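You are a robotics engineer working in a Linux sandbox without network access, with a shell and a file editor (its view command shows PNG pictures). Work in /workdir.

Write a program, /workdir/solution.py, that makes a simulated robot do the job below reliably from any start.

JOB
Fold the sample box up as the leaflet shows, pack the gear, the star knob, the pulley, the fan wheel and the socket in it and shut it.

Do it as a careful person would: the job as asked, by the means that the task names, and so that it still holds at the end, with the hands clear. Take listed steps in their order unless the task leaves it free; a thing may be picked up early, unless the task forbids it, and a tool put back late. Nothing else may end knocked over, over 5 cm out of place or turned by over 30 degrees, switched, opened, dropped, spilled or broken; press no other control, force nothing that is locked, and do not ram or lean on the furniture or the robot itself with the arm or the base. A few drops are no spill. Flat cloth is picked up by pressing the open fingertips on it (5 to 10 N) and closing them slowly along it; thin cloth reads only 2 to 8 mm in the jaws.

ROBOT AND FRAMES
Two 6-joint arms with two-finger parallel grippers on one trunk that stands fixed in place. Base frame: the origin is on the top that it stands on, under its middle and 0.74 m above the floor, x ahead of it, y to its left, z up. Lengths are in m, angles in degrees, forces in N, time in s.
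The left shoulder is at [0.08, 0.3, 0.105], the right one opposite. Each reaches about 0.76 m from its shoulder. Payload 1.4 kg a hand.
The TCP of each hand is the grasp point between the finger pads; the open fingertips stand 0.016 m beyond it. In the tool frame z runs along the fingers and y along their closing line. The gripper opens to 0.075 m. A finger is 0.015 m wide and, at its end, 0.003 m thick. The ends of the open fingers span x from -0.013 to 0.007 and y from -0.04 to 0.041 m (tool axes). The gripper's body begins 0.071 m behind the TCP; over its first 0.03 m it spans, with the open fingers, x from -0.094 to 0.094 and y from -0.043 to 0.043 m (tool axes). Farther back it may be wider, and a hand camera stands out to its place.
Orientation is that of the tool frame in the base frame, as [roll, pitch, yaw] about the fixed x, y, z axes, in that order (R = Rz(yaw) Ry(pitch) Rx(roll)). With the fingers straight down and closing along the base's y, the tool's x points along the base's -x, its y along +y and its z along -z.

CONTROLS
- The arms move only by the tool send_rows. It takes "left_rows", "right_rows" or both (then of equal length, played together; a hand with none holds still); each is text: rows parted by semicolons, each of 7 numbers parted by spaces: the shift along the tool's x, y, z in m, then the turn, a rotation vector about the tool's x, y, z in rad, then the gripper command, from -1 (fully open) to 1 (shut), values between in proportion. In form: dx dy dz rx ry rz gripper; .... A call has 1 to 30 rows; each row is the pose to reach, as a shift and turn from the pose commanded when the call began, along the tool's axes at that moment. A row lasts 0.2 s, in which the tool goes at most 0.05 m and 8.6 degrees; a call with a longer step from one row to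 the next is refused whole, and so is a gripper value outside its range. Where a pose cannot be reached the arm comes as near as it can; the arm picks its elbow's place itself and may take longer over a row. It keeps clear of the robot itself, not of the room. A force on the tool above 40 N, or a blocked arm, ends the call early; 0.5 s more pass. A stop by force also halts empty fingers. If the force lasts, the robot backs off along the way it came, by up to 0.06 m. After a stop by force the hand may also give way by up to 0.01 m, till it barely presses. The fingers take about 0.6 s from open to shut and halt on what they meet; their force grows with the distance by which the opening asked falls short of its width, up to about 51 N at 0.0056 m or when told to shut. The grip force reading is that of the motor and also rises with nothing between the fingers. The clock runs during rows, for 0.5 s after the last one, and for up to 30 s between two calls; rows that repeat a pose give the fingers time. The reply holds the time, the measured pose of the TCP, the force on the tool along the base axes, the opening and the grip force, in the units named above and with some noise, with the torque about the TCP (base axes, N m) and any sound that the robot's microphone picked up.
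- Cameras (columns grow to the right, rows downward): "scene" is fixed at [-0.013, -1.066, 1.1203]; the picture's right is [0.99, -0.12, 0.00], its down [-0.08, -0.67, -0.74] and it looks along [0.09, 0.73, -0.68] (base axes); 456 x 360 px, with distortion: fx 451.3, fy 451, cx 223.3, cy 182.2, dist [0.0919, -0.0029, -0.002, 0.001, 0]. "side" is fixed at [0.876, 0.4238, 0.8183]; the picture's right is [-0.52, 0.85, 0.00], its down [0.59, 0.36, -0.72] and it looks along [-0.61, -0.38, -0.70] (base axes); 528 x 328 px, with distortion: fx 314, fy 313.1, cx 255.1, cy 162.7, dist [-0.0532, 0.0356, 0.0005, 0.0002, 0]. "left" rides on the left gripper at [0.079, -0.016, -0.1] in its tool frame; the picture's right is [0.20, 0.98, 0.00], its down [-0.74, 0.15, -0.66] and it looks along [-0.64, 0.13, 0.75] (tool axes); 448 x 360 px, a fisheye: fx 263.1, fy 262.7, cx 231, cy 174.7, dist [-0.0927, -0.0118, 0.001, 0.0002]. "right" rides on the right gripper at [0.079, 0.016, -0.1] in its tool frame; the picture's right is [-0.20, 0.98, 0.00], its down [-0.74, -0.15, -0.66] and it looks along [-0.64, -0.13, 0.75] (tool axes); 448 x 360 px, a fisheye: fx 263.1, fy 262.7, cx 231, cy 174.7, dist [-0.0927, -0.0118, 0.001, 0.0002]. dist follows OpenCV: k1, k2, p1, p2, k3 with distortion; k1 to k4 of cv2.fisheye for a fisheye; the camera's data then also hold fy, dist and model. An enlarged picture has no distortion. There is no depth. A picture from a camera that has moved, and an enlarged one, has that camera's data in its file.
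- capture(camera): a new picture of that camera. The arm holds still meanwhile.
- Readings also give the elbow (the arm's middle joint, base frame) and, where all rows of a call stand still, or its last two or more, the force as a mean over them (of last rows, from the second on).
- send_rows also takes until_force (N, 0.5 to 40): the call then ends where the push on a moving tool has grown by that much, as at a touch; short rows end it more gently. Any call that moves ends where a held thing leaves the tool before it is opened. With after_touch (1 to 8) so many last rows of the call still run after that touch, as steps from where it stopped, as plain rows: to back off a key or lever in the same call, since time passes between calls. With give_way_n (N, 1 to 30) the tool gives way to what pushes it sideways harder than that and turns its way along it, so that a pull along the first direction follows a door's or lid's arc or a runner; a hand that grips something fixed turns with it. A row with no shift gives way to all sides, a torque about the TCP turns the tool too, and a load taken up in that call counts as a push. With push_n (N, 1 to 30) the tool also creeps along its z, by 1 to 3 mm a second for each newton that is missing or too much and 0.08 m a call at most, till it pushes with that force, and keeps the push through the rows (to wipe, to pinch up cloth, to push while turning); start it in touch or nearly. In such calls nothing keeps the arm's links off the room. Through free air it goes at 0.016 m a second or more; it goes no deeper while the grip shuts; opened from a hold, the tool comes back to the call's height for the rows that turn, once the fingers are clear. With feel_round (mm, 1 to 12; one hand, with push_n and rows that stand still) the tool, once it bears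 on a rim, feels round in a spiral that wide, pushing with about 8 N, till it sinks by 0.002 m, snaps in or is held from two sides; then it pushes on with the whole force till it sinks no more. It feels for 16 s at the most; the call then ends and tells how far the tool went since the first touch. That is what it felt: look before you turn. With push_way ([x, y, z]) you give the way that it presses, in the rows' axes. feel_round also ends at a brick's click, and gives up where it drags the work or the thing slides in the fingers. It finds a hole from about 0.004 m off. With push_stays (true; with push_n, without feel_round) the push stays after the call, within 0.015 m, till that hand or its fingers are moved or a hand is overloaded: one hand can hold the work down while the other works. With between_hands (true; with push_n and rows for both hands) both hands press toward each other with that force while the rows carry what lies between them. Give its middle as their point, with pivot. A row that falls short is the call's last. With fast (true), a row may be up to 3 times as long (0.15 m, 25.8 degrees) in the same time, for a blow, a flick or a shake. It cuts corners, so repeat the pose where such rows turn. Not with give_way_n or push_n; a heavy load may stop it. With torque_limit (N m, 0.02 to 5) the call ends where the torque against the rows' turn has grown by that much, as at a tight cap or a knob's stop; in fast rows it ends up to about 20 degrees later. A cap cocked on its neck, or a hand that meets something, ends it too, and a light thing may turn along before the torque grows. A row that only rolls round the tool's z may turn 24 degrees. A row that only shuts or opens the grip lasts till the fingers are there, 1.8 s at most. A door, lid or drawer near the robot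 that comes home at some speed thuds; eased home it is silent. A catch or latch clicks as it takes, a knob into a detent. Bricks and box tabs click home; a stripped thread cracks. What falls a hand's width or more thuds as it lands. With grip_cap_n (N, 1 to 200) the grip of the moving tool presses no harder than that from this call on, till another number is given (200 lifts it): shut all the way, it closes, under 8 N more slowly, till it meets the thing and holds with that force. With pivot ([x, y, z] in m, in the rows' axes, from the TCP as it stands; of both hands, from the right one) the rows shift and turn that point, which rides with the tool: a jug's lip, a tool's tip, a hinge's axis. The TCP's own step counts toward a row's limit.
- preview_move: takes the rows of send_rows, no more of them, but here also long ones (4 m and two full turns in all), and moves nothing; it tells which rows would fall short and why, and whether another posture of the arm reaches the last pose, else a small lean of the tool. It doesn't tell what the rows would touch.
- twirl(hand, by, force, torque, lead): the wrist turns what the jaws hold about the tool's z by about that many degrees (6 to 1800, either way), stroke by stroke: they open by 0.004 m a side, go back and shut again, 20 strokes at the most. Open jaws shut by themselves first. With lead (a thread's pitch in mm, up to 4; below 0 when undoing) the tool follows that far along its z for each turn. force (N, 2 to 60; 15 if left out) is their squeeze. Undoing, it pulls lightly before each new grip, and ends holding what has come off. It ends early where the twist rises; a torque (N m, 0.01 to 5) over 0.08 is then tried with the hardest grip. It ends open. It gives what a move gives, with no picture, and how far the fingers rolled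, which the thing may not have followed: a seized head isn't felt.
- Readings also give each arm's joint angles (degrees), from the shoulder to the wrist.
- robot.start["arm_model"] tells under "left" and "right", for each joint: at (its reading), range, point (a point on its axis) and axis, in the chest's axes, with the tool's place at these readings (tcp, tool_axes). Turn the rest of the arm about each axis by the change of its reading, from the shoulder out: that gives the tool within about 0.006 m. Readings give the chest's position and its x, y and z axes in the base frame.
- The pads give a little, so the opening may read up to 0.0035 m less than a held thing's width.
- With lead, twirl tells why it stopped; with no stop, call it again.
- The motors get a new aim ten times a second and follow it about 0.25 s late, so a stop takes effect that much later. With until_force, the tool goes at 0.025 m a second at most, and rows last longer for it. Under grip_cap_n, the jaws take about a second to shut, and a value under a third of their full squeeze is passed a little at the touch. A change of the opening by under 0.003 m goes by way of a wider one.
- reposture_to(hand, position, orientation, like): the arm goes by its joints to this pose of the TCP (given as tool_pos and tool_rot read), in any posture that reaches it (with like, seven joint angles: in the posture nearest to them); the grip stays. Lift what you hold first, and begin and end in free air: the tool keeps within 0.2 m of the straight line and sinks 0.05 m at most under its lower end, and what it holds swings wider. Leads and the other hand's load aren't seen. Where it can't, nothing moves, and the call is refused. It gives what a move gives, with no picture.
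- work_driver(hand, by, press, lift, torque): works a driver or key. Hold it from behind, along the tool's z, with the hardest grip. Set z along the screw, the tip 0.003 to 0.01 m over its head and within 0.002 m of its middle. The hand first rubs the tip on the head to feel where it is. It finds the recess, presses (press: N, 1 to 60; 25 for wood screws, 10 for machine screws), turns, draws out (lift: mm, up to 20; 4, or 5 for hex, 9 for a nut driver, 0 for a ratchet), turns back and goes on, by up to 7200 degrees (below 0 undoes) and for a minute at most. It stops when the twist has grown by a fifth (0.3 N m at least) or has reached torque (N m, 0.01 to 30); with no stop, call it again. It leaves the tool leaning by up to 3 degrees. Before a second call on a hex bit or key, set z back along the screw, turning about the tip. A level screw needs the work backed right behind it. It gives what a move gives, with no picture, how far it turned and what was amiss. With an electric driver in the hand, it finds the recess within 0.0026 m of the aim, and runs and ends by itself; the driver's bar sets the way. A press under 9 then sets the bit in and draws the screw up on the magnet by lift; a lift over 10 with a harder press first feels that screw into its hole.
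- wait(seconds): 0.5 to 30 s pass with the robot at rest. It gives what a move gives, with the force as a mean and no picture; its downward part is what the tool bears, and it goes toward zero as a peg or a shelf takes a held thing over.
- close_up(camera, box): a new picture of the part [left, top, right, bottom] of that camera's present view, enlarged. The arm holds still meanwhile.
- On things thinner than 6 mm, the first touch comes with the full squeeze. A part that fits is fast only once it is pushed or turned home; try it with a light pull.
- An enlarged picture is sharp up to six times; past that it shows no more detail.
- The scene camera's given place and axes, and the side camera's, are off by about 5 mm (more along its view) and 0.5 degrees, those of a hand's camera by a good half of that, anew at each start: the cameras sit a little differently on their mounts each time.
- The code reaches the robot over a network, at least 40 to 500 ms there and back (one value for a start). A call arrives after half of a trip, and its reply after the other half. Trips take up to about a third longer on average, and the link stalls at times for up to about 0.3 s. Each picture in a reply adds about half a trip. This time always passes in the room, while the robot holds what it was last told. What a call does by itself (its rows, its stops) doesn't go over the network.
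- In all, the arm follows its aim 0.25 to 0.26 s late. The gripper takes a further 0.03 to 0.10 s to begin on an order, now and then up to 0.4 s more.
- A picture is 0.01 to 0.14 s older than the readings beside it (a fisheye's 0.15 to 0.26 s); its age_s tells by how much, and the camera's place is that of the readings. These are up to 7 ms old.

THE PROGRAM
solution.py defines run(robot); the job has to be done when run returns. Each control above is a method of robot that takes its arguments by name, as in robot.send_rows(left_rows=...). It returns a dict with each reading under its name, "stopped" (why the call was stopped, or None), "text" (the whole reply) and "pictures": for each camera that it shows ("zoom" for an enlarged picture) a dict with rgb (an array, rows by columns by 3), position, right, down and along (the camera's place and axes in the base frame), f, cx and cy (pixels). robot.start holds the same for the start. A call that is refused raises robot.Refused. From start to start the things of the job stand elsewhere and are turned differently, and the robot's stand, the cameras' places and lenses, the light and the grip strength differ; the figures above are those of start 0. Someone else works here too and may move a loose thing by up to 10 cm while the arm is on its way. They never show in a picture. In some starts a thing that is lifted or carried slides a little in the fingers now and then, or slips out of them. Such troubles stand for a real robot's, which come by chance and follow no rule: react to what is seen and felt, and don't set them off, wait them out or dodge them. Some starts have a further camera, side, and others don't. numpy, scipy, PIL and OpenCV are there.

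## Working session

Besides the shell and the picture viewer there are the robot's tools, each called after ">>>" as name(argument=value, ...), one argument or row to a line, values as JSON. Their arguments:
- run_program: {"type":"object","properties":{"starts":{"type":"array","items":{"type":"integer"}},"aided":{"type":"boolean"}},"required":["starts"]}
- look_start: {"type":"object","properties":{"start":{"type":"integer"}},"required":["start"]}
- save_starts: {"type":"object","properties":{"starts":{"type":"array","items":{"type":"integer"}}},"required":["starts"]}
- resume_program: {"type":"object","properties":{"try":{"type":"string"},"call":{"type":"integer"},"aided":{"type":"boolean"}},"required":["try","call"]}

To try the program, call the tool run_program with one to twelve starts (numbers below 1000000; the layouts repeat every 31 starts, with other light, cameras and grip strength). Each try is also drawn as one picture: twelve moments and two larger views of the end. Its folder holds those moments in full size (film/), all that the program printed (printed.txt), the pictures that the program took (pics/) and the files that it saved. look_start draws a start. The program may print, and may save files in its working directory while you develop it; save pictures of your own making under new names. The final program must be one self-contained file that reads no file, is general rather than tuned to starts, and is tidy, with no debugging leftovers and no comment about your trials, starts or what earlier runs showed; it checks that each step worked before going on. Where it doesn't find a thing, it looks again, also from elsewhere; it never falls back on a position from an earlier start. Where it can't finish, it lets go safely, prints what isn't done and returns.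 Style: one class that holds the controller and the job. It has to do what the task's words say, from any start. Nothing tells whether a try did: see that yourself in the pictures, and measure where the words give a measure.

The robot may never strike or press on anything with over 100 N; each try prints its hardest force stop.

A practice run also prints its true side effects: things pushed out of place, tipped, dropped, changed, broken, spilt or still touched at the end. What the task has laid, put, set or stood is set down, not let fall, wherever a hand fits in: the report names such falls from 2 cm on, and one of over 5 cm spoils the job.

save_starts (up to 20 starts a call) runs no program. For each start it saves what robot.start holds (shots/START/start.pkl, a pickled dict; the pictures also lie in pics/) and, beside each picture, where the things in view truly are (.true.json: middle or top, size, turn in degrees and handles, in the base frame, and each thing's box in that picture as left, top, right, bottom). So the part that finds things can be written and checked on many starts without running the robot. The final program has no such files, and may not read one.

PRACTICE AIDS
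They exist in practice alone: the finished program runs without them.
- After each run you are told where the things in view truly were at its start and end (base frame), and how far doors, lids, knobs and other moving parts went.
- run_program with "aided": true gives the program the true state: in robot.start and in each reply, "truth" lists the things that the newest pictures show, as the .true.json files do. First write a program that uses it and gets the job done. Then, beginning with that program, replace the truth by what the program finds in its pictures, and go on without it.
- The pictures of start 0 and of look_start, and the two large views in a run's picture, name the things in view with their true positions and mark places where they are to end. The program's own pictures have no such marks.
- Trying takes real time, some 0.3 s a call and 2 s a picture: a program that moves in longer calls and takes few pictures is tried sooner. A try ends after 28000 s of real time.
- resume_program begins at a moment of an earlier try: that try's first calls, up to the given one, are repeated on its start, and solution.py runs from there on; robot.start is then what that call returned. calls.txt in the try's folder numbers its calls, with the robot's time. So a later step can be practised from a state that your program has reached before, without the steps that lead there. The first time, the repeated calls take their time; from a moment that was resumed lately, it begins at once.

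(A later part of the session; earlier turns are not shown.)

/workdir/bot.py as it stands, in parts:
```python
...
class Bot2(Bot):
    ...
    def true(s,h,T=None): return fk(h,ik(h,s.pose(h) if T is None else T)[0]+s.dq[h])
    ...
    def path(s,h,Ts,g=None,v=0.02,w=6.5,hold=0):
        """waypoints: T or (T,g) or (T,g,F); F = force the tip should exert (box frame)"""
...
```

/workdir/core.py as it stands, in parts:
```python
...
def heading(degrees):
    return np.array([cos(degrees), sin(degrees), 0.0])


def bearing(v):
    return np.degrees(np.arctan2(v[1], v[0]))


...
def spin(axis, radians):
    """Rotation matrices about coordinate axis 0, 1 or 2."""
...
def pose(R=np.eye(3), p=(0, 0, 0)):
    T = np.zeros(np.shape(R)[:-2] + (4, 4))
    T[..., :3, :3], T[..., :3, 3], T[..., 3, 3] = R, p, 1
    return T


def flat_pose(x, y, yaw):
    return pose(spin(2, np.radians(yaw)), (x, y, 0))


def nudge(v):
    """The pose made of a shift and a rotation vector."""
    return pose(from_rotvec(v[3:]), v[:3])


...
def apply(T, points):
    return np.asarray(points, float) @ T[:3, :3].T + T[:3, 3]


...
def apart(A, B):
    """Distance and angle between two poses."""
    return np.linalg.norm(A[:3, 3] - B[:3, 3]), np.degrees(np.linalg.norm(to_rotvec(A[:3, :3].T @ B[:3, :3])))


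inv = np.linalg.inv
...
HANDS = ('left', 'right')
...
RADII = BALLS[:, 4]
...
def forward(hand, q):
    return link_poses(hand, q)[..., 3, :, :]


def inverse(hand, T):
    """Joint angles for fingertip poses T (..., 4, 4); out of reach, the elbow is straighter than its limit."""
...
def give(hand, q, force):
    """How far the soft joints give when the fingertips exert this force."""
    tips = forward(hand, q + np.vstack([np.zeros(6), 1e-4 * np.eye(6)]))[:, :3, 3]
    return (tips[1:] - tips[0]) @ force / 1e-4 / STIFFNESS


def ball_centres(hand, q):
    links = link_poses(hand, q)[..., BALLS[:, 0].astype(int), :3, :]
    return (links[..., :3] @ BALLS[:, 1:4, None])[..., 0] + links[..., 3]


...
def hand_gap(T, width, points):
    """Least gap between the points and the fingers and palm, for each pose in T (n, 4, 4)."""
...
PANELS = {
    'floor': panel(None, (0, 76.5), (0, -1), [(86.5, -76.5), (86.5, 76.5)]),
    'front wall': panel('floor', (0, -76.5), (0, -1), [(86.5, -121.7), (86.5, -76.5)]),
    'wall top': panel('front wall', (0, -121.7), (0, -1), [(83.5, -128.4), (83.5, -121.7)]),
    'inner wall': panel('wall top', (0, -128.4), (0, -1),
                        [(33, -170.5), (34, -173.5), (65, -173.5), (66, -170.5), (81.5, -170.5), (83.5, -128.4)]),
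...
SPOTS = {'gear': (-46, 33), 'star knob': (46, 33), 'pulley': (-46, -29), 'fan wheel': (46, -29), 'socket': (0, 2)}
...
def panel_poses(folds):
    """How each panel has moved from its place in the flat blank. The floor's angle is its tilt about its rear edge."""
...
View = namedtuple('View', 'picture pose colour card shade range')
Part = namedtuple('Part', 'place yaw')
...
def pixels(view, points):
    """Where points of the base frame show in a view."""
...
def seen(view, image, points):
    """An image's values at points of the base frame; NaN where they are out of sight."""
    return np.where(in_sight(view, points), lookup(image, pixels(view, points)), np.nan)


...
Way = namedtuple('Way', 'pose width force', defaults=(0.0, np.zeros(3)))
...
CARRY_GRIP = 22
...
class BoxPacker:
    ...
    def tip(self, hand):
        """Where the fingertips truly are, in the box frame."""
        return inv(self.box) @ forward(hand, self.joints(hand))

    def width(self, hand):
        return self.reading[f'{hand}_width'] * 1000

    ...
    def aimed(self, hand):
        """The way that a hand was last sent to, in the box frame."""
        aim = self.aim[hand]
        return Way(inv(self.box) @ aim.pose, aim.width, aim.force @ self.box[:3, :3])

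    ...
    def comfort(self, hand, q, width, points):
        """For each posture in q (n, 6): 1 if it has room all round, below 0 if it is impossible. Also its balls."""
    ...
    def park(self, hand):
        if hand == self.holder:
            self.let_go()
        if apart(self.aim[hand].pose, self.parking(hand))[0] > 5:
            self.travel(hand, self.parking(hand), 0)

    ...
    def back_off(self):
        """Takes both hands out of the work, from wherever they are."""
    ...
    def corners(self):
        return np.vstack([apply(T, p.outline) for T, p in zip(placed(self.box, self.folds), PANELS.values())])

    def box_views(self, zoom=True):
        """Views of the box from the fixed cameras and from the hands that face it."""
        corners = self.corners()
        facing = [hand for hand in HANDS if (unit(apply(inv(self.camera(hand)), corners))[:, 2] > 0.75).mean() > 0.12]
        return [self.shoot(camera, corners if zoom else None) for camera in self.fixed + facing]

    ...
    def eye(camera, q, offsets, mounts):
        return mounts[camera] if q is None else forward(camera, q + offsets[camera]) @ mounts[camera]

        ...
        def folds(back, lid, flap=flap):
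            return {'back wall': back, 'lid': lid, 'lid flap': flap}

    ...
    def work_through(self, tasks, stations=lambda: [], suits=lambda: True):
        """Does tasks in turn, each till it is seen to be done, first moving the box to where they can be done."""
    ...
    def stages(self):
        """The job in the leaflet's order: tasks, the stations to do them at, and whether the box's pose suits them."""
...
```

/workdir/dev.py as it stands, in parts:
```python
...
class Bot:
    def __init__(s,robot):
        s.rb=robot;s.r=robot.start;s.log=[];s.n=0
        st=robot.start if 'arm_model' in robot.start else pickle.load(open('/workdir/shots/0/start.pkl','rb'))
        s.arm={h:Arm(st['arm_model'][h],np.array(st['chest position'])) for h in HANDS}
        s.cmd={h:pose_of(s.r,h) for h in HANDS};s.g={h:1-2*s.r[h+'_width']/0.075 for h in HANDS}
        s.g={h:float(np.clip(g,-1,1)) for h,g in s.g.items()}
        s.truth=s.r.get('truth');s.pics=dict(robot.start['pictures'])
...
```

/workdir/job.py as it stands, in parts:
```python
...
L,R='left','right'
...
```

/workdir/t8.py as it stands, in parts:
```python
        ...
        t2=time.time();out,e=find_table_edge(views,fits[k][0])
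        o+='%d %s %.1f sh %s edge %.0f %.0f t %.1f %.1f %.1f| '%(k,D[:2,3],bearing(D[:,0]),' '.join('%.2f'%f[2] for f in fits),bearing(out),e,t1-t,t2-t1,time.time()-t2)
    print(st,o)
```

```bash
cd /workdir; cat src/f_pack.py src/g_job.py
```

```text
    # ------------------------------------------------------------ packing

    def support(self, point):
        """The height of what lies under a point."""
        if np.abs(apply(inv(self.box), point)[:2]).max() < 80:
            return CARD
        return BOARD_HEIGHT * (cv2.pointPolygonTest(self.board, tuple(map(float, point[:2])), True) > 0)

    def spot_part(self, name, views, middle, radius):
        """Notes where a part is, if it shows within a radius."""
        part, clear = find_part(views, name, middle, radius, max(1.5, radius / 90))
        if clear > (0.15 if name == 'gear' else 0.3):
            middle = np.r_[part.place[:2], self.support(part.place)]
            self.parts[name] = find_part(views, name, middle, 20, 1.5)[0]
            return True
        return False

    def seek_part(self, name):
        """Looks for a part where it was last seen, then on the board and all over the table, from ever more places."""
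        last, board = self.parts[name].place, np.r_[self.board.mean(0), BOARD_HEIGHT]
        for middle in (last, board, self.box[:3, 3], (board + self.box[:3, 3]) / 2):
            if self.spot_part(name, [self.look_at(middle)], middle, 160):
                return
        for hand in HANDS:
            self.park(hand)
        if not self.spot_part(name, [self.shoot(camera) for camera in self.fixed], np.array([250, 150, 0]), 400):
            raise Trouble(f'the {name} was not found')

    def packed(self, name):
        x, y, _ = apply(inv(self.box), self.parts[name].place)
        return abs(x) < 56 and -41 < y < 46

    def pack(self, name):
        """Takes a part from where it lies and sets it down at its spot in the box."""
        def lying():
            part = self.parts[name]
            return apply(inv(self.box), part.place), part.yaw - bearing(self.box[:, 0])

        def over(point, turn, lean, height, width):
            return Way(tool(point + (2.5 + 6 * sin(lean) + height) * Z, leaning(turn + 180, lean), heading(turn)), width)

        (place, yaw), spot = lying(), np.array([*SPOTS[name], CARD])
        size, turns = (28, yaw + np.array([0, 180])) if name == 'socket' else (39, np.arange(0, 360, 20))
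        scene, leans = [self.obstacles([name])], (0, 12, 24)
        picks = self.rate([Option(abs(lean - 12) / 80, hand, [over(place, turn, lean, h, 66) for h in (58, 0)], (turn, lean))
                           for hand, turn, lean in product(HANDS, turns, leans)], scene)
        puts = self.rate([Option(0, hand, [over(spot, turn, lean, h, size + 9) for h in (58, 0)], (turn, lean))
                          for hand, turn, lean in product(HANDS, range(0, 360, 15), leans)], scene)
        pairs = [(min(pick.merit, put.merit + 0.4) + put.merit / 4 - abs((pick.option.choice[0] - put.option.choice[0] + 180) % 360 - 180) / 900,
                  pick.option, put.option)
                 for pick, put in product(picks, puts) if (pick.option.hand, pick.option.choice[1]) == (put.option.hand, put.option.choice[1])]
        if not pairs:
            raise Trouble('no posture was found for the arm')
        merit, pick, put = max(pairs, key=lambda pair: pair[0])
        yield Plan(merit, pick, None, {})
        hand, (turn, lean), planned = pick.hand, pick.choice, self.parts[name].place
        if not self.spot_part(name, [self.shoot(hand)], planned, 30) or np.linalg.norm(self.parts[name].place - planned) > 15:
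            self.seek_part(name)
            raise Trouble(f'the {name} has been moved')
        place, now = lying()
        turn += ((now - yaw + 90) % 180 - 90) * (name == 'socket')
        self.follow(hand, [over(place, turn, lean, height, 66) for height in (35, 6, 0)], speed=12)
        self.grip(hand, 0, CARRY_GRIP, dwell=4)
        self.note('picked', hand)
        self.load = name
        self.follow(hand, [over(place, turn, lean, 58, 0)], dwell=0)
        self.check_load(hand)
        self.clear_away(OTHER[hand], put)
        self.approach(hand, put.ways[0]._replace(width=0))
        self.check_load(hand)
        self.follow(hand, [over(spot, *put.choice, height, 0) for height in (8, 0.5)], speed=10)
        self.parts[name], self.load, width = Part(apply(self.box, spot), 0), None, self.width(hand) + 11
        self.note('put', hand)
        self.grip(hand, width, CARRY_GRIP)
        self.follow(hand, [over(spot, *put.choice, height, width) for height in (20, 65)])
        if not self.spot_part(name, [self.shoot(hand)], self.parts[name].place, 30):
            self.seek_part(name)

    def check_load(self, hand):
        if self.width(hand) < 20:
            raise Trouble(f'the {self.load} is not in the hand')

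    # ------------------------------------------------------------ the job

    def inside(self, box):
        """How far the box's middle is from the table's edge."""
        return self.edge - self.outward @ box[:3, 3]

    def askew(self, box):
        """How far the box's front is from facing the table's edge."""
        return abs(bearing(-self.outward @ box[:3, :3] @ spin(2, np.pi / 2)))

    def edge_stations(self, inside):
        """Poses with the box's front toward the table's edge, those that both arms reach best first."""
        along = cross(Z, self.outward)
        middle = self.outward * (self.edge - inside) + along * (along @ WORK_MIDDLE)
        return [flat_pose(*(middle + along * shift)[:2], bearing(along)) for shift in sorted(range(-180, 181, 30), key=abs)]

    def table_stations(self, yaws):
        """Poses with the tray on the table."""
        shifts = sorted(product(range(-60, 61, 30), range(-90, 31, 30)), key=np.linalg.norm)
        stations = [flat_pose(*(WORK_MIDDLE[:2] + (10, -15) + shift), yaw) for shift, yaw in product(shifts, yaws)]
        return [box for box in stations if self.inside(box) > 68]

    def board_gap(self, goal):
        """How near the card comes to the board on its way to a pose."""
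        poses = panel_poses({**self.folds, 'floor': 0.0})
        dots = np.vstack([apply(poses[name], DOTS[name][::3]) for name in PANELS])
        points = np.vstack([apply(blend(self.box, goal, t), dots[dots[:, 2] < 35]) for t in (0.25, 0.5, 0.75, 1)])[:, :2]
        outward = unit(self.board + np.roll(self.board, 1, 0) - 2 * self.board.mean(0))
        return (points @ outward.T - (self.board * outward).sum(1)).max(1).min()

    def rehearse(self, station, tasks):
        """The least merit of the plans that would bring the box to a station and do the tasks there."""
        trial, merit = copy(self), 1.0
        trial.folds, trial.holder = dict(self.folds), None
        try:
            if station is not self.box:
                merit = min(self.board_gap(station) / 15, next(trial.slide(station)).merit + 0.2)
                trial.box, trial.folds['floor'], trial.parts = station, 0.0, self.parts_with_box_at(station)
            for task in tasks:
                while merit > 0 and not task.done(trial):
                    plan = next(task.step(trial))
                    merit = min(merit, plan.merit + 0.3)
                    trial.folds.update(plan.result)
                    if not plan.result:
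                        break
        except Trouble:
            return 0
        return merit

    def parts_with_box_at(self, box):
        return {name: part._replace(place=apply(box @ inv(self.box), part.place)) if self.packed(name) else part
                for name, part in self.parts.items()}

    def best_station(self, stations, tasks):
        best, best_merit = None, 0
        for rank, station in enumerate(stations):
            if best_merit > 0.6 - rank / 25:
                break
            merit = self.rehearse(station, tasks)
            self.note(f'station {station[:2, 3]} {bearing(station[:, 0]):.0f} merit {merit:.2f}')
            if merit > best_merit:
                best, best_merit = station, merit
        if best is None:
            raise Trouble('no place was found to work at')
        return best

    def perform(self, step):
        """Does one step and looks at what came of it, also when it is cut short."""
        plan = next(step)
        self.take_up(plan)
        try:
            next(step, None)
            self.folds.update(plan.result)
        except Trouble:
            self.back_off()
            raise
        finally:
            self.look(*(name for name in plan.result if name not in self.locked))

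    def work_through(self, tasks, stations=lambda: [], suits=lambda: True):
        """Does tasks in turn, each till it is seen to be done, first moving the box to where they can be done."""
        settled = False
        for k, task in enumerate(tasks):
            for attempt in range(7):
                if task.done(self):
                    break
                self.whim = 0.06 * max(0, attempt - 1)
                try:
                    if not (settled and suits()) and stations():
                        station = self.best_station([self.box] * suits() + stations(), tasks[k:])
                        if station is not self.box:
                            self.perform(self.slide(station))
                        settled = True
                    if suits():
                        self.perform(task.step(self))
                except Trouble as trouble:
                    print(f'{task.what}: {trouble}')
                    settled = False
                    self.back_off()
            if not task.done(self):
                raise Trouble(f'could not {task.what}')
            self.mark(task.what)

    def stages(self):
        """The job in the leaflet's order: tasks, the stations to do them at, and whether the box's pose suits them."""
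        def lift(name):
            return Task(f'lift the {name}', lambda job: job.prise(name), lambda job: job.folds[name] >= LIFTED)

        def fold(name, top, seconds, least):
            return Task(f'fold the {name}', lambda job: job.stand_up(name, top, seconds), lambda job: job.folds[name] >= least)

        def ear(name):
            return Task(f'fold the {name}', lambda job: job.fold_ear(name), lambda job: job.folds[name] >= 72)

        def pack(name):
            return Task(f'pack the {name}', lambda job: job.pack(name), lambda job: job.packed(name))

        def at_edge(inside, leeway):
            return abs(self.inside(self.box) - inside) < leeway and self.askew(self.box) < leeway

        def on_table():
            return self.folds['floor'] < 5 and self.inside(self.box) > 55

        sides, wings = ('left side', 'right side'), ('left lid wing', 'right lid wing')
        front = Task('fold the front wall', BoxPacker.fold_front, lambda job: job.folds['inner wall'] > 80)
        back = Task('fold the back wall', BoxPacker.fold_back, lambda job: job.folds['back wall'] > 25)
        shut = Task('shut the lid', BoxPacker.shut_lid, lambda job: job.folds['back wall'] + job.folds['lid'] > 175)
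        return [([lift(name) for name in sides] + [fold(name, 140, 8, 74) for name in sides],),
                ([ear('right front ear'), ear('left front ear'), front], lambda: self.edge_stations(101), lambda: at_edge(101, 7)),
                ([ear('left back ear'), ear('right back ear'), back] + [lift(name) for name in (*wings, 'lid flap')]
                 + [fold(name, 162, 3, 84) for name in wings] + [fold('lid flap', 102, 1, 42)],
                 lambda: self.edge_stations(12), lambda: self.folds['floor'] > 25 or at_edge(15, 20)),
                ([pack(name) for name in SPOTS], lambda: self.table_stations((0, 40, 80)), on_table),
                ([shut], lambda: self.table_stations((0, -15, 15)), on_table)]

    def do_job(self):
        try:
            self.survey()
            for stage in self.stages():
                self.work_through(*stage)
        except Trouble as trouble:
            print(f'Not finished: {trouble}.')
        self.back_off()
        for hand in HANDS:
            self.park(hand)


def run(robot):
    BoxPacker(robot).do_job()
```

```bash
cd /workdir; cat devbot.py; echo ------; cat mock.py; echo ------; cat m1.py; echo -----; cat m2.py; echo ----; cat solution.py; echo ---; cat truthgeo.py
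```

```text
import sys,pickle,time,json,os,traceback
sys.path.insert(0,'/workdir')
from core import *
import core,dev
np.set_printoptions(formatter={'float_kind':lambda v:'%.0f'%v if abs(v)>=20 else '%.1f'%v},linewidth=200)
def short(n): return ''.join(w[0] for w in n.split())
class Dev(BoxPacker):
    cams=('scene',);view=((0,40,30),420)
    def __init__(s,robot,prev=None,n=None):
        s.n=0;s.log=[];BoxPacker.__init__(s,robot);s.truth={};s.t0=time.time();s.c0=time.process_time()
        if prev:
            L=pickle.load(open(f'/workdir/runs/{prev}/log.pkl','rb'));s.__dict__.update(pickle.loads([l for l in L if l['n']==n][0]['state']));s.n=n;s.folds.setdefault('floor',0.)
            for h in HANDS:
                q=inverse(h,s.aim[h].pose);T=forward(h,inverse(h,s.commanded[h])+s.offsets[h])
                if apart(forward(h,q+give(h,q,s.aim[h].force)),T)[0]>2: s.aim[h]=Way(T,s.reading[h+'_width']*1e3);print('aim reset',h)
        else: s.fixed={c:robot.start['pictures'][c] for c in('scene','side') if c in robot.start['pictures']}
    def snap(s):
        if s.log: s.log[-1]['state']=pickle.dumps({k:v for k,v in s.__dict__.items() if k not in('robot','log','t0','c0','fixed','reading')}|{'reading':{k:v for k,v in s.reading.items() if k not in('pictures','truth','text')}}|{'fixed':{c:{k:(v if k!='rgb' else np.broadcast_to(np.zeros((1,1,1),bool),(1,1,1))) for k,v in p.items()}|{'shape':p.get('shape') or p['rgb'].shape} for c,p in s.fixed.items()}})
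    def call(s,control,**a):
        if s.log and 'state' not in s.log[-1]: s.snap()
        r=BoxPacker.call(s,control,**a);s.n+=1
        s.fresh={t['name']:t for t in r.get('truth') or []}
        s.log.append(dict(n=s.n,control=control,camera=a.get('camera'),r={k:v for k,v in s.reading.items() if k not in('pictures','text','truth')},truth=r.get('truth'),pics=r.get('pictures') if control in('capture','close_up') else None))
        if control in('send_rows','wait'):
            for t in r['text'].split('\n'):
                if not t.startswith(('left_','right_','time','chest','left joints','right joints','stops so far')) and t.strip(): print('  >>',s.n,t[:160])
        return r
    def save(s): s.snap();pickle.dump(s.log,open('log.pkl','wb'));print('real %.0f cpu %.0f'%(time.time()-s.t0,time.process_time()-s.c0))
    def mark(s,t): s.snap();print('== MARK',s.n,t,'t=%.0f'%s.reading['time'])
    def zoom(s,c,centre=None,size=None):
        import dev
        p=s.fixed[c];H,W=(p.get('shape') or p['rgb'].shape)[:2]
        if centre is None: centre=s.view[0]
        size=size or s.view[1]
        X=apply(s.box,centre)/1000;u,v=dev.proj(p,X);w=min(W,max(W/6,size/1000*p['f']/np.linalg.norm(p['position']-X)))/2;h=w*H/W
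        u=np.clip(u,w,W-w);v=np.clip(v,h,H-h)
        s.call('close_up',camera=c,box=[int(round(x)) for x in(u-w,v-h,u+w,v+h)]);return s.fresh
    def read_truth(s,T,update=True):
        T={k[11:]:t for k,t in T.items() if k.startswith('sample box')}
        ang={k:t['now'] for k,t in T.items() if 'now' in t};o=''
        if '' in T:
            tilt=T['']['tilt'] if T['']['tilt']>2 and s.folds['back wall']+ang.get('back wall',0)>10 else 0.
            P=panel_poses({**s.folds,**ang,'floor':tilt});A=[apply(P['floor'],(0,0,1.5))[:2]];B=[T['']['centre'][:2]];y0=T['']['yaw'];ang['floor']=tilt
            if tilt>20 and ang.get('lid',0)<5: ang['back wall']=tilt;ang['lid']=0.
            for k in('left side','right side','front wall','back wall'):
                if k in T: A.append(apply(P['floor'],PANELS[k].hinge)[:2]);B.append(T[k]['pivot'][:2])
            A=np.array(A);B=np.array(B)*1e3
            x=least_squares(lambda x:np.r_[((A@spin(2,np.radians(x[2]))[:2,:2].T+x[:2]-B)/.3).ravel(),(x[2]-y0)/.3],[*B[0],y0]).x
            new=flat_pose(*x)
            if s.box is not None:
                D=inv(s.box)@new
                if apart(D,np.eye(4))[0]>1.5 or apart(D,np.eye(4))[1]>1: o='moved %s %.0f '%(D[:2,3],bearing(D[:,0]))
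            if T['']['tilt']>1 and not tilt: o+='TILT %s '%T['']['tilt']
            if update: s.box=new
        ch={k:v for k,v in ang.items() if abs(v-s.truth.get(k,0))>1.5};s.truth.update(ch)
        if update: s.folds.update(ang)
        return o+' '.join('%s=%d'%(short(k),v) for k,v in sorted(ch.items()))
    def look(s,*a,**k):
        T={}
        for c in s.cams: T.update(s.zoom(c))
        o=s.read_truth(T)
        if o: print(s.n,'look',o)
    def note(s,txt,hand=None,pic=True):
        o=''
        if hand:
            T=s.tip(hand);o='%s at %s lag %s F %s w %.1f '%(hand[0],T[:3,3],s.aimed(hand).pose[:3,3]-T[:3,3],np.array(s.reading[hand+'_ft_force'])@s.box[:3,:3],s.width(hand))
            if pic: o+=s.read_truth(s.zoom(s.cams[0]),False)
        print(s.n,txt,o)
    def choose(s,what,work,partners):
        try: w,p=BoxPacker.choose(s,what,work,partners)
        except Trouble: print('  none',what,len(work),len(partners));raise
        m=lambda o,L:[r.merit for r in L if r.option is o][0]
        print('  %s: %s %s m%.2f (%d) | %s %s m%.2f'%(what,w.hand[0],w.choice,m(w,work),len(work),p.choice or '',p.ways[-1].pose[:2,3],m(p,partners)));return w,p
    def alone(s,what,options,without=()):
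        o=BoxPacker.alone(s,what,options,without);print('  %s: %s %s %s'%(what,o.hand[0],o.choice,o.ways[1].pose[:3,3]));return o
    def adopt(s,prev,n):
        "take over from an old-style run"
        l=[l for l in pickle.load(open(f'/workdir/runs/{prev}/log.pkl','rb')) if l['n']==n][0];st=l['state'];mm=lambda T:pose(T[:3,:3],T[:3,3]*1e3)
        s.n=n;s.offsets=st['dq'];s.box=mm(st['B']);s.fixed=st['fixed'];s.reading=l['r']
        s.commanded={h:mm(l['cmd'][h])@inv(TIP_TO_TCP) for h in HANDS}
        s.aim={h:Way(forward(h,inverse(h,s.commanded[h])+s.offsets[h]),(1-st['g'][h])*37.5) for h in HANDS}
        s.outward,s.edge=heading(-45),325.
def why(s,options,scenes,n=6):
    out=[]
    for o in options:
        q=inverse(o.hand,s.box@np.array([w.pose for w in o.ways]))
        sc=[s.comfort(o.hand,q[k:k+1],o.ways[k].width,scenes[min(k,len(scenes)-1)])[0][0] for k in range(len(q))];k=int(np.argmin(sc))
        b=ball_centres(o.hand,q[k]);low=b[:,2]-RADII
        out.append((min(sc),o.hand,o.choice,'way',k,np.degrees(q[k]).round(),'post %.0f low %.0f hand %.0f'%((np.hypot(b[:,0],b[:,1])-RADII-np.where(low<120,55,30)).min(),low.min(),hand_gap((s.box@o.ways[k].pose)[None],o.ways[k].width,scenes[min(k,len(scenes)-1)])[0]),np.round(sc,1)))
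    for x in sorted(out,key=lambda x:-x[0])[:n]: print('     ',*x[1:])
def rate(s,options,scenes):
    r=BoxPacker.rate(s,options,scenes)
    if not r: why(s,options,scenes)
    return r
Dev.rate=rate
------
from devbot import *
from scipy.spatial.transform import Rotation as Ro
class Refused(Exception): pass
class Mock:
    Refused=Refused
    def __init__(s,start):
        s.start=pickle.load(open(f'/workdir/shots/{start}/start.pkl','rb'));s.r={k:v for k,v in s.start.items() if k.startswith(('left','right','time'))};s.r.update(stopped=None,text='');s.calls=0
    def send_rows(s,**a):
        s.calls+=1
        for h in HANDS:
            if h+'_rows' not in a: continue
            T0=pose(Ro.from_euler('xyz',s.r[h+'_tool_rot'],degrees=True).as_matrix(),s.r[h+'_tool_pos']);P=np.eye(4);rows=[np.array(r.split(),float) for r in a[h+'_rows'].split(';')];assert len(rows)<=30
            for r in rows:
                T=nudge(r[:6]);d,w=apart(P,T);P=T
                if d>.05 or w>8.6: raise Refused(f'step {d} {w}')
            T=T0@T;s.r[h+'_tool_pos']=list(T[:3,3]);s.r[h+'_tool_rot']=list(Ro.from_matrix(T[:3,:3]).as_euler('xyz',degrees=True))
            s.r[h+'_width']=(1-r[6])*.0375 if r[6]<1 or a.get('grip_cap_n',200)!=12 else .068
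        s.r['time']+=.2*len(rows)+.8;return dict(s.r)
    def wait(s,seconds): s.r['time']+=seconds;return dict(s.r)
class MockDev(Dev):
    def look(s,*a,**k): pass
    def note(s,*a,**k): pass
    def snap(s): pass
def setup(b,start):
    tr={}
    for c in('scene','side','left','right'): tr.update({t['name']:t for t in json.load(open(f'/workdir/shots/{start}/pics/000_{c}.true.json'))['things']})
    b.read_truth(tr);a,d=pickle.load(open('/workdir/edges.pkl','rb'))[start]
    b.outward,b.edge=(heading(-45),325.) if a<-20 else (heading(0),d*1e3)
    b.parts={k:np.array(t['centre'])*1e3+(0,0,9) for k,t in tr.items() if k in('gear','star knob','pulley','fan wheel','socket')}
------
from mock import *
def job(b):
    for n in('left side','right side'): b.prise(n)
    b.push_over('left side',140,[(30,0),(50,0),(30,40),(30,-40)],8);b.push_over('right side',140,[(-30,0),(-10,0),(-30,40),(-30,-40)],8)
    b.slide(b.station(105));b.mark("st1")
    b.fold_ear('right front ear');b.fold_ear('left front ear');b.fold_front()
    b.slide(b.station(12));b.mark('st2');b.fold_ear('left back ear');b.fold_ear('right back ear')
    b.fold_back()
    for n in('left lid wing','right lid wing','lid flap'): b.prise(n)
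    b.push_over('left lid wing',162,[(45,190),(45,220),(20,230)],3);b.push_over('right lid wing',162,[(-30,190),(-45,220),(-20,230),(-30,160)],3)
    b.push_over('lid flap',102,[(0,170),(30,170),(-30,170)],1)
    b.slide(b.station(125));b.mark('st3');b.parts={};b.shut_lid()
if __name__=='__main__':
  for st in map(int,sys.argv[1:]):
    m=Mock(st);b=MockDev(m);setup(b,st);print('START',st)
    try: job(b)
    except Trouble as e: print('TROUBLE',e,traceback.extract_tb(e.__traceback__)[2].name)
    print('t %.0f calls %d cpu %.0f'%(m.r['time'],m.calls,time.process_time()-b.c0))
-----
from mock import *
import io,contextlib
class Done(Exception): pass
class R(MockDev):
    def choose(s,what,work,partners):
        w,p=BoxPacker.choose(s,what,work,partners);m=lambda o,L:[r.merit for r in L if r.option is o][0]
        raise Done('%s%.2f/%s%.2f'%(w.hand[0],m(w,work),p.hand[0],m(p,partners)))
    def rate(s,o,sc): return BoxPacker.rate(s,o,sc)
m=Mock(1);b=R(m);setup(b,1);b.parts={}
b.folds.update({k:90. for k in b.folds});b.folds.update({'floor':0.,'back wall':36.,'lid':0.,'lid flap':53.})
for yaw in(45,30,15,0,-15):
    for x,y in((286,0),(330,-40),(300,-40),(330,0),(360,0),(300,40),(340,40),(380,40),(260,-60)):
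        b.box=flat_pose(x,y,yaw)
        try: b.shut_lid()
        except Done as e: r=str(e)
        except Trouble: r='-'
        over=max(apply(b.box,PANELS['floor'].outline)@b.outward)-b.edge
        print('(%d,%d) %s o%d'%(x,y,r,over),end=' | ')
    print('yaw',yaw)
----
import sys;sys.path.insert(0,'/workdir')
from devbot import *
def run(robot):
    b=Dev(robot,'047_start1',432)
    b.view=((0,20,50),320)
    try:
        b.cams=('side','scene')
        b.let_go();b.look();print({short(k):round(v) for k,v in b.folds.items()},b.box[:2,3])
        if b.folds['lid flap']<45 or b.folds['floor']>2: return
        b.parts={}
        b.shut_lid()
        b.park('right');b.park('left');b.call('wait',seconds=20);b.look()
    finally: b.save()
---
import json,pickle,numpy as np,collections
acc=collections.defaultdict(list)
for i in range(31):
    T={}
    s=pickle.load(open(f'shots/{i}/start.pkl','rb'))
    for c in s['pictures']:
        for t in json.load(open(f'shots/{i}/pics/000_{c}.true.json'))['things']: T[t['name']]=t
    b=T['sample box'];bo=T.get('sample board')
    if i>21: print(i,b['centre'],b['size'],b['yaw'],'| board',bo and (bo['centre'],bo['yaw']),list(s['pictures']),s['pictures']['scene']['position'],[k for k in T if 'box' not in k])
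    a=np.radians(b['yaw']);R=np.array([[np.cos(a),-np.sin(a),0],[np.sin(a),np.cos(a),0],[0,0,1]])
    o=np.array(T['sample box inside']['top']);o[2]=0
    for n,t in T.items():
        if 'pivot' in t:
            acc[n].append(np.r_[R.T@(t['centre']-o),R.T@(t['pivot']-o),R.T@t['axis'],R.T@(t['handles'][0]-o) if 'handles' in t else [0,0,0],t['shut_open']])
    acc['box'].append(R.T@(b['centre']-o))
np.set_printoptions(precision=4,suppress=True,linewidth=200)
for n,v in acc.items(): print(n,len(v),np.mean(v,0), np.std(v,0).max().round(4))
```

```bash
cd /workdir; ls runs | tail -5; ls runs/048_start1 runs/048_start1/pics | head -40; head -c 1200 runs/048_start1/pics/$(ls runs/048_start1/pics | grep json | head -1); echo; tail -5 runs/048_start1/calls.txt; python3 -c "
import json
t=json.load(open('shots/1/pics/000_scene.true.json'))
for x in t['things']: print(x)
"; free -m; nproc
```

```text
044_start1
045_start1
046_start1
047_start1
048_start1
runs/048_start1:
calls.txt
film
film.png
log.pkl
pics
printed.txt
solution.py

runs/048_start1/pics:
484_zoom.json
484_zoom.png
485_zoom.json
485_zoom.png
486_zoom.json
486_zoom.png
488_zoom.json
488_zoom.png
489_zoom.json
489_zoom.png
492_zoom.json
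492_zoom.png
493_zoom.json
493_zoom.png
495_zoom.json
495_zoom.png
497_zoom.json
497_zoom.png
500_zoom.json
500_zoom.png
502_zoom.json
502_zoom.png
504_zoom.json
504_zoom.png
506_zoom.json
506_zoom.png
508_zoom.json
508_zoom.png
510_zoom.json
510_zoom.png
{"position": [-0.1826, -1.3908, 1.2551], "right": [0.9727, -0.232, 0.0], "down": [-0.1424, -0.5974, -0.7892], "along": [0.1831, 0.7677, -0.6141], "f": 2391.9, "cx": 78.0, "cy": 128.7, "age_s": 0.036}
481 870.9 s send_rows
482 873.4 s send_rows
483 894.1 s wait
484 894.3 s close_up
485 894.6 s close_up
{'name': 'sample box', 'centre': [0.224, 0.011, 0.002], 'size': [0.173, 0.153, 0.003], 'yaw': 70.0, 'tilt': 0, 'foot_top_z': [0.0, 0.003], 'box': [172, 178, 250, 236]}
{'name': 'gear', 'centre': [0.411, 0.369, 0.017], 'size': [0.04, 0.04, 0.018], 'yaw': -142.0, 'tilt': 0, 'foot_top_z': [0.008, 0.026], 'box': [307, 292, 327, 313]}
{'name': 'sample box inside', 'top': [0.223, 0.011, 0.003], 'size': [0.146, 0.116], 'yaw': 70.0}
{'name': 'star knob', 'centre': [0.348, 0.32, 0.017], 'size': [0.038, 0.038, 0.018], 'yaw': -142.0, 'tilt': 0, 'foot_top_z': [0.008, 0.026], 'box': [294, 267, 310, 282]}
{'name': 'pulley', 'centre': [0.459, 0.308, 0.017], 'size': [0.04, 0.04, 0.018], 'yaw': -142.0, 'tilt': 0, 'foot_top_z': [0.008, 0.026], 'box': [275, 299, 294, 320]}
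{'name': 'fan wheel', 'centre': [0.396, 0.258, 0.017], 'size': [0.04, 0.04, 0.018], 'yaw': -142.0, 'tilt': 0, 'foot_top_z': [0.008, 0.026], 'box': [264, 269, 281, 288]}
{'name': 'socket', 'centre': [0.507, 0.246, 0.017], 'size': [0.04, 0.028, 0.018], 'yaw': -142.0, 'tilt': 0, 'foot_top_z': [0.008, 0.026], 'box': [243, 305, 260, 329]}
{'name': 'sample board', 'centre': [0.424, 0.288, 0.004], 'size': [0.17, 0.25, 0.008], 'yaw': -142.0, 'tilt': 0, 'foot_top_z': [0.0, 0.008], 'box': [220, 259, 348, 346]}
{'name': 'sample box left front ear', 'centre': [0.283, -0.126, 0.002], 'handles': [[0.307, -0.125, 0.002]], 'moves': 'turns', 'axis': [-0.34, -0.94, 0.0], 'pivot': [0.256, -0.117, 0.002], 'now': -0.0, 'shut_open': [90.0, 0.0], 'box': [151, 196, 172, 213]}
{'name': 'sample box right front ear', 'centre': [0.357, 0.079, 0.002], 'handles': [[0.376, 0.067, 0.002]], 'moves': 'turns', 'axis': [-0.34, -0.94, 0.0], 'pivot': [0.33, 0.089, 0.002], 'now': -0.0, 'shut_open': [90.0, 0.0], 'box': [199, 235, 225, 255]}
{'name': 'sample box right side', 'centre': [0.261, 0.114, 0.002], 'moves': 'turns', 'axis': [0.94, -0.34, 0.0], 'pivot': [0.254, 0.092, 0.002], 'now': 0.0, 'shut_open': [90.0, 0.0], 'box': [214, 207, 262, 244]}
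{'name': 'sample box inner wall', 'centre': [0.366, -0.04, 0.002], 'handles': [[0.379, -0.045, 0.002]], 'moves': 'turns', 'axis': [-0.34, -0.94, 0.0], 'pivot': [0.345, -0.033, 0.002], 'now': 0.0, 'shut_open': [90.0, 0.0], 'box': [147, 212, 199, 255]}
{'name': 'sample box wall top', 'centre': [0.342, -0.032, 0.002], 'moves': 'turns', 'axis': [-0.34, -0.94, 0.0], 'pivot': [0.339, -0.03, 0.002], 'now': -0.0, 'shut_open': [90.0, 0.0], 'box': [159, 212, 200, 246]}
{'name': 'sample box right back ear', 'centre': [0.169, 0.147, 0.002], 'handles': [[0.149, 0.149, 0.002]], 'moves': 'turns', 'axis': [0.34, 0.94, 0.0], 'pivot': [0.193, 0.139, 0.002], 'now': 0.0, 'shut_open': [90.0, 0.0], 'box': [250, 198, 270, 214]}
{'name': 'sample box front wall', 'centre': [0.318, -0.023, 0.002], 'moves': 'turns', 'axis': [-0.34, -0.94, 0.0], 'pivot': [0.296, -0.015, 0.002], 'now': -0.0, 'shut_open': [90.0, 0.0], 'box': [159, 203, 213, 246]}
{'name': 'sample box left side', 'centre': [0.187, -0.092, 0.002], 'moves': 'turns', 'axis': [-0.94, 0.34, 0.0], 'pivot': [0.195, -0.07, 0.002], 'now': 0.0, 'shut_open': [90.0, 0.0], 'box': [163, 173, 208, 203]}
               total        used        free      shared  buff/cache   available
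Mem:            3984         210        3869          13          58        3774
Swap:              0           0           0
2
```

```bash
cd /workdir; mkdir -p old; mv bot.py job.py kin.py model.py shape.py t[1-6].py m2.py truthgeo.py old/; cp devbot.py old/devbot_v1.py
cat > devbot.py <<'EOF'
import os
os.environ.setdefault('OMP_NUM_THREADS','1');os.environ.setdefault('OPENBLAS_NUM_THREADS','1')
import sys,pickle,time,json,traceback
sys.path.insert(0,'/workdir')
from core import *
import core
cv2.setNumThreads(1)
np.set_printoptions(formatter={'float_kind':lambda v:'%.0f'%v if abs(v)>=20 else '%.1f'%v},linewidth=200)
def short(n): return ''.join(w[0] for w in n.split())
def slim(r): return {k:v for k,v in r.items() if k not in('pictures','truth','text','arm_model')}
def true_box(T,folds):
    "box pose (or None) and the folds that the truth T (dict by name) tells"
    T={k[11:]:t for k,t in T.items() if k.startswith('sample box')}
    ang={k:t['now'] for k,t in T.items() if 'now' in t}
    if '' not in T: return None,ang
    f={**folds,**ang};tilt=T['']['tilt'] if T['']['tilt']>2 and f['back wall']>10 and T['']['centre'][2]>.005 else 0.
    P=panel_poses({**f,'floor':tilt});A=[apply(P['floor'],(0,0,1.5))[:2]];B=[T['']['centre'][:2]];y0=T['']['yaw'];ang['floor']=tilt
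    if tilt>20 and f['lid']<5: ang['back wall']=tilt;ang['lid']=0.
    for k in('left side','right side','front wall','back wall'):
        if k in T: A.append(apply(P['floor'],PANELS[k].hinge)[:2]);B.append(T[k]['pivot'][:2])
    A=np.array(A);B=np.array(B)*1e3
    x=least_squares(lambda x:np.r_[((A@spin(2,np.radians(x[2]))[:2,:2].T+x[:2]-B)/.3).ravel(),(x[2]-y0)/.3],[*B[0],y0]).x
    if T['']['tilt']>1 and not tilt: ang['TILT']=T['']['tilt']
    return flat_pose(*x),ang
def errs(box,folds,tb,ang,least=3):
    o=''
    if tb is not None: D=inv(tb)@box;o='box %s %.1f '%(D[:2,3],bearing(D[:,0]))
    return o+' '.join('%s%+d'%(short(k),folds[k]-v) for k,v in ang.items() if k in folds and abs(folds[k]-v)>least)
class Stop(Exception): pass
class Dev(BoxPacker):
    cheat=False;notepics=True;until=None;tmax=1e9
    def __init__(s,robot,prev=None,n=None):
        s.n=0;s.log=[];s.looks=[];s.truth={};s.fresh={};s.seen={};s.t0=time.time();s.c0=time.process_time()
        if prev:
            s.robot=robot;L=pickle.load(open(f'/workdir/runs/{prev}/log.pkl','rb'));s.restore([l for l in L['calls'] if l['n']==n][0]['state']);s.n=n
            for h in HANDS:
                q=inverse(h,s.aim[h].pose);T=forward(h,inverse(h,s.commanded[h])+s.offsets[h])
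                if apart(forward(h,q+give(h,q,s.aim[h].force)),T)[0]>2: s.aim[h]=Way(T,s.reading[h+'_width']*1e3);print('aim reset',h)
        else:
            BoxPacker.__init__(s,robot);s.seen={t['name']:t for t in robot.start.get('truth') or []}
            s.log.append(dict(n=0,control='start',r=slim(robot.start),truth=robot.start.get('truth'),pics={c:{k:v for k,v in p.items() if k!='rgb'} for c,p in robot.start['pictures'].items()}))
    def state(s):
        d={k:v for k,v in s.__dict__.items() if k not in('robot','log','looks','t0','c0','lenses','reading','fresh','seen','cheat','notepics','until','tmax')}
        return pickle.dumps(d|dict(reading=slim(s.reading),lenses={c:{**p,'rgb':p['rgb'].shape} for c,p in s.lenses.items()}))
    def restore(s,state):
        s.__dict__.update(pickle.loads(state));s.lenses={c:{**p,'rgb':np.broadcast_to(np.uint8(0),p['rgb'])} for c,p in s.lenses.items()}
    def snap(s):
        if s.log: s.log[-1]['state']=s.state()
    def call(s,control,**a):
        if s.log and 'state' not in s.log[-1]: s.snap()
        if s.reading['time']>s.tmax: raise Stop
        r=BoxPacker.call(s,control,**a);s.n+=1
        s.fresh={t['name']:t for t in r.get('truth') or []}
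        if control in('capture','close_up'): s.seen.update(s.fresh)
        s.log.append(dict(n=s.n,control=control,camera=a.get('camera'),r=slim(s.reading),truth=r.get('truth') if control in('capture','close_up') else None,pics={c:{k:v for k,v in p.items() if k!='rgb'} for c,p in (r.get('pictures') or {}).items()}))
        if control in('send_rows','wait'):
            for t in r['text'].split('\n'):
                if not t.startswith(('left_','right_','time','chest','left joints','right joints','stops so far')) and t.strip(): print('  >>',s.n,t[:160])
        return r
    def save(s): s.snap();pickle.dump(dict(calls=s.log,looks=s.looks),open('log.pkl','wb'));print('end n %d t %.0f real %.0f cpu %.0f'%(s.n,s.reading['time'],time.time()-s.t0,time.process_time()-s.c0))
    def mark(s,t):
        s.snap();print('== MARK',s.n,t,'t=%.0f cpu=%.0f'%(s.reading['time'],time.process_time()-s.c0))
        if t==s.until: raise Stop
    def changes(s,T):
        tb,ang=true_box(T,{**s.folds,**s.truth});ch={k:v for k,v in ang.items() if abs(v-s.truth.get(k,0))>1.5};s.truth.update(ch);o=''
        if tb is not None and s.box is not None:
            D=inv(s.box)@tb
            if apart(D,np.eye(4))[0]>2.5 or apart(D,np.eye(4))[1]>1.5: o='moved %s %.0f '%(D[:2,3],bearing(D[:,0]))
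        return tb,ang,o+' '.join('%s=%d'%(short(k),v) for k,v in sorted(ch.items()))
    def look(s,*a,**k):
        rec=dict(n=s.n,state=s.state(),a=a,k=k);s.looks.append(rec);s.seen={};before=s.box;c=time.process_time();fail=None
        try:
            if s.cheat: s.share=s.understand(s.box_views(),a)
            else: BoxPacker.look(s,*a,**k)
        except Trouble as e: fail=e
        now,s.box=s.box,before;tb,ang,o=s.changes(s.seen);s.box=now;rec.update(last=s.n,box=tb,folds=ang)
        print(s.n,'look',o,'| err',errs(s.box,s.folds,tb,ang),'share %.2f cpu %.1f'%(getattr(s,'share',0),time.process_time()-c))
        if s.cheat:
            if tb is not None: s.box=tb
            s.folds.update({k:v for k,v in ang.items() if k in PANELS})
        if fail: raise fail
    def understand(s,*a,**k):
        s.share=BoxPacker.understand(s,*a,**k);return s.share
    def survey(s):
        BoxPacker.survey(s);tb,ang,_=s.changes(s.seen);T=s.seen
        print('survey',errs(s.box,s.folds,tb,ang),'edge %.0f %.0f'%(bearing(s.outward),s.edge),'at',s.box[:2,3],'%.0f'%bearing(s.box[:,0]),s.fixed)
        print('  offsets',*(np.degrees(s.offsets[h]) for h in HANDS))
        if 'sample board' in T: print('  board',s.board.mean(0)-np.array(T['sample board']['centre'][:2])*1e3,s.part_errs())
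        s.mark('survey')
    def part_errs(s,names=None):
        return ' '.join('%s %s'%(short(k),p.place[:2]-np.array(s.seen[k]['centre'][:2])*1e3)+(' yaw %.0f'%((p.yaw-s.seen[k]['yaw']+90)%180-90) if k=='socket' else '') for k,p in s.parts.items() if k in s.seen and (not names or k in names))
    def spot_part(s,name,views,middle,radius):
        r=BoxPacker.spot_part(s,name,views,middle,radius);t=s.seen.get(name)
        print(s.n,'spot',name,r,s.part_errs([name]),t and ('in box %s z %s tilt %s'%(apply(inv(s.box),np.array(t['centre'])*1e3)[:2],t['foot_top_z'],t['tilt'])));return r
    def note(s,txt,hand=None,pic=True):
        o=''
        if hand:
            T=s.tip(hand);o='%s at %s lag %s F %s w %.1f '%(hand[0],T[:3,3],s.aimed(hand).pose[:3,3]-T[:3,3],np.array(s.reading[hand+'_ft_force'])@s.box[:3,:3],s.width(hand))
            if pic and s.notepics:
                c=s.fixed[-1];p=s.lenses[c];size=np.array(p['rgb'].shape[1::-1]);uv=pixels(View(p,s.mounts[c],*[None]*4),s.corners())
                half=size/2*np.clip(((np.ptp(uv,axis=0)+14)/size).max(),1/6,1);mid=np.clip((uv.min(0)+uv.max(0))/2,half,size-half)
                s.call('close_up',camera=c,box=[int(round(n)) for n in(*mid-half,*mid+half)]);o+=s.changes(s.fresh)[2]
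        print(s.n,txt,o)
    def take_up(s,plan):
        w,h=plan.work,plan.hold
        print('  plan %s m%.2f: %s %s'%(' '.join(map(short,plan.result)),plan.merit,w.hand[0],w.choice),'| %s %s %s'%(h.hand[0],h.choice,h.ways[1].pose[:2,3]) if h else '')
        BoxPacker.take_up(s,plan)
    def go(s,first=0):
        try:
            if s.box is None: s.survey()
            for stage in s.stages()[first:]: s.work_through(*stage)
            print('DONE');s.back_off()
            for h in HANDS: s.park(h)
        except Stop: print('stopped')
        except Trouble as e: print('TROUBLE',e)
        except Exception: traceback.print_exc(file=sys.stdout)
        finally: s.save()
def why(s,options,scenes,n=6):
    out=[]
    for o in options:
        q=inverse(o.hand,s.box@np.array([w.pose for w in o.ways]))
        sc=[s.comfort(o.hand,q[k:k+1],o.ways[k].width,scenes[min(k,len(scenes)-1)])[0][0] for k in range(len(q))];k=int(np.argmin(sc))
        b=ball_centres(o.hand,q[k]);low=b[:,2]-RADII
        out.append((min(sc),o.hand,o.choice,'way',k,np.degrees(q[k]).round(),'post %.0f low %.0f hand %.0f'%((np.hypot(b[:,0],b[:,1])-RADII-np.where(low<120,55,30)).min(),low.min(),hand_gap((s.box@o.ways[k].pose)[None],o.ways[k].width,scenes[min(k,len(scenes)-1)])[0]),np.round(sc,1)))
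    for x in sorted(out,key=lambda x:-x[0])[:n]: print('     ',*x[1:])
EOF
cat > mock.py <<'EOF'
from devbot import *
from scipy.spatial.transform import Rotation as Ro
class Refused(Exception): pass
class Mock:
    Refused=Refused
    def __init__(s,start):
        s.start=pickle.load(open(f'/workdir/shots/{start}/start.pkl','rb'));s.r={k:v for k,v in s.start.items() if k.startswith(('left','right','time'))};s.r.update(stopped=None,text='',heard='click',left_grasp_force=10,right_grasp_force=10);s.calls=0
    def send_rows(s,**a):
        s.calls+=1
        for h in HANDS:
            if h+'_rows' not in a: continue
            T0=pose(Ro.from_euler('xyz',s.r[h+'_tool_rot'],degrees=True).as_matrix(),s.r[h+'_tool_pos']);P=np.eye(4);rows=[np.array(r.split(),float) for r in a[h+'_rows'].split(';')];assert len(rows)<=30
            for r in rows:
                T=nudge(r[:6]);d,w=apart(P,T);P=T
                if d>.05 or w>8.6: raise Refused(f'step {d} {w}')
            T=T0@T;s.r[h+'_tool_pos']=list(T[:3,3]);s.r[h+'_tool_rot']=list(Ro.from_matrix(T[:3,:3]).as_euler('xyz',degrees=True))
            cap=s.__dict__[h]=a.get('grip_cap_n',s.__dict__.get(h,200))
            s.r[h+'_width']=(1-r[6])*.0375 if r[6]<1 else {11:.068,13:.068,25:.002,CARRY_GRIP:.038}.get(cap,0)
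        s.r['time']+=.2*len(rows)+.8;return dict(s.r)
    def wait(s,seconds): s.r['time']+=seconds;return dict(s.r)
class MockDev(Dev):
    pics=0
    def look(s,*a,**k): MockDev.pics+=3
    def note(s,txt,hand=None):
        if txt.startswith('station'): print('   ',txt)
    def snap(s): pass
    def save(s): print('end t %.0f calls %d pics %d cpu %.0f'%(s.robot.r['time'],s.robot.calls,MockDev.pics,time.process_time()-s.c0))
    def shoot(s,*a): MockDev.pics+=1
    def spot_part(s,*a): return True
def truth0(start):
    tr={}
    for c in('scene','side','left','right'):
        f=f'/workdir/shots/{start}/pics/000_{c}.true.json'
        if os.path.exists(f): tr.update({t['name']:t for t in json.load(open(f))['things']})
    return tr
def setup(b,start):
    tr=truth0(start);b.box=true_box(tr,b.folds)[0]
    b.outward,b.edge={23:(heading(0),379.),30:(heading(0),475.)}.get(start,(heading(-45),325.))
    b.parts={k:Part(np.r_[np.array(t['centre'][:2])*1e3,8],t['yaw']) for k,t in tr.items() if k in SPOTS}
    t=tr['sample board'];b.board=np.float32(apply(flat_pose(*np.array(t['centre'][:2])*1e3,t['yaw']),[(85,125,0),(-85,125,0),(-85,-125,0),(85,-125,0)])[:,:2])
if __name__=='__main__':
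    for st in map(int,sys.argv[1:]):
        m=Mock(st);b=MockDev(m);setup(b,st);print('START',st,b.box[:2,3],'%.0f'%bearing(b.box[:,0]));MockDev.pics=0;b.go()
EOF
rm m1.py; sh mk.sh; time python3 mock.py 1 2>&1 | head -120
```

```text
START 1 [224 11.0] 70
  plan ls m0.86: l (1, 25, 28) 
== MARK 13 lift the left side t=30 cpu=0
  plan rs m1.00: l (-1, 0, 28) 
== MARK 26 lift the right side t=57 cpu=0
  plan ls m1.00: r (1, 12, 0, 0) | l (90, 15, 50) [40 0.0]
== MARK 36 fold the left side t=86 cpu=0
  plan rs m1.00: l (-1, 12, 0, 0) | r (180, 15, 50) [-40 30]
== MARK 48 fold the right side t=123 cpu=1
Traceback (most recent call last):
  File "/workdir/devbot.py", line 111, in go
    for stage in s.stages()[first:]: s.work_through(*stage)
                                     ~~~~~~~~~~~~~~^^^^^^^^
  File "/workdir/core.py", line 1613, in work_through
    station = self.best_station([self.box] * suits() + stations(), tasks[k:])
                                ~~~~~~~~~~~^~~~~~~~~
TypeError: can't multiply sequence by non-int of type 'numpy.bool'
end t 123 calls 46 pics 30 cpu 1
real	0m1.473s
user	0m1.119s
sys	0m0.161s
```

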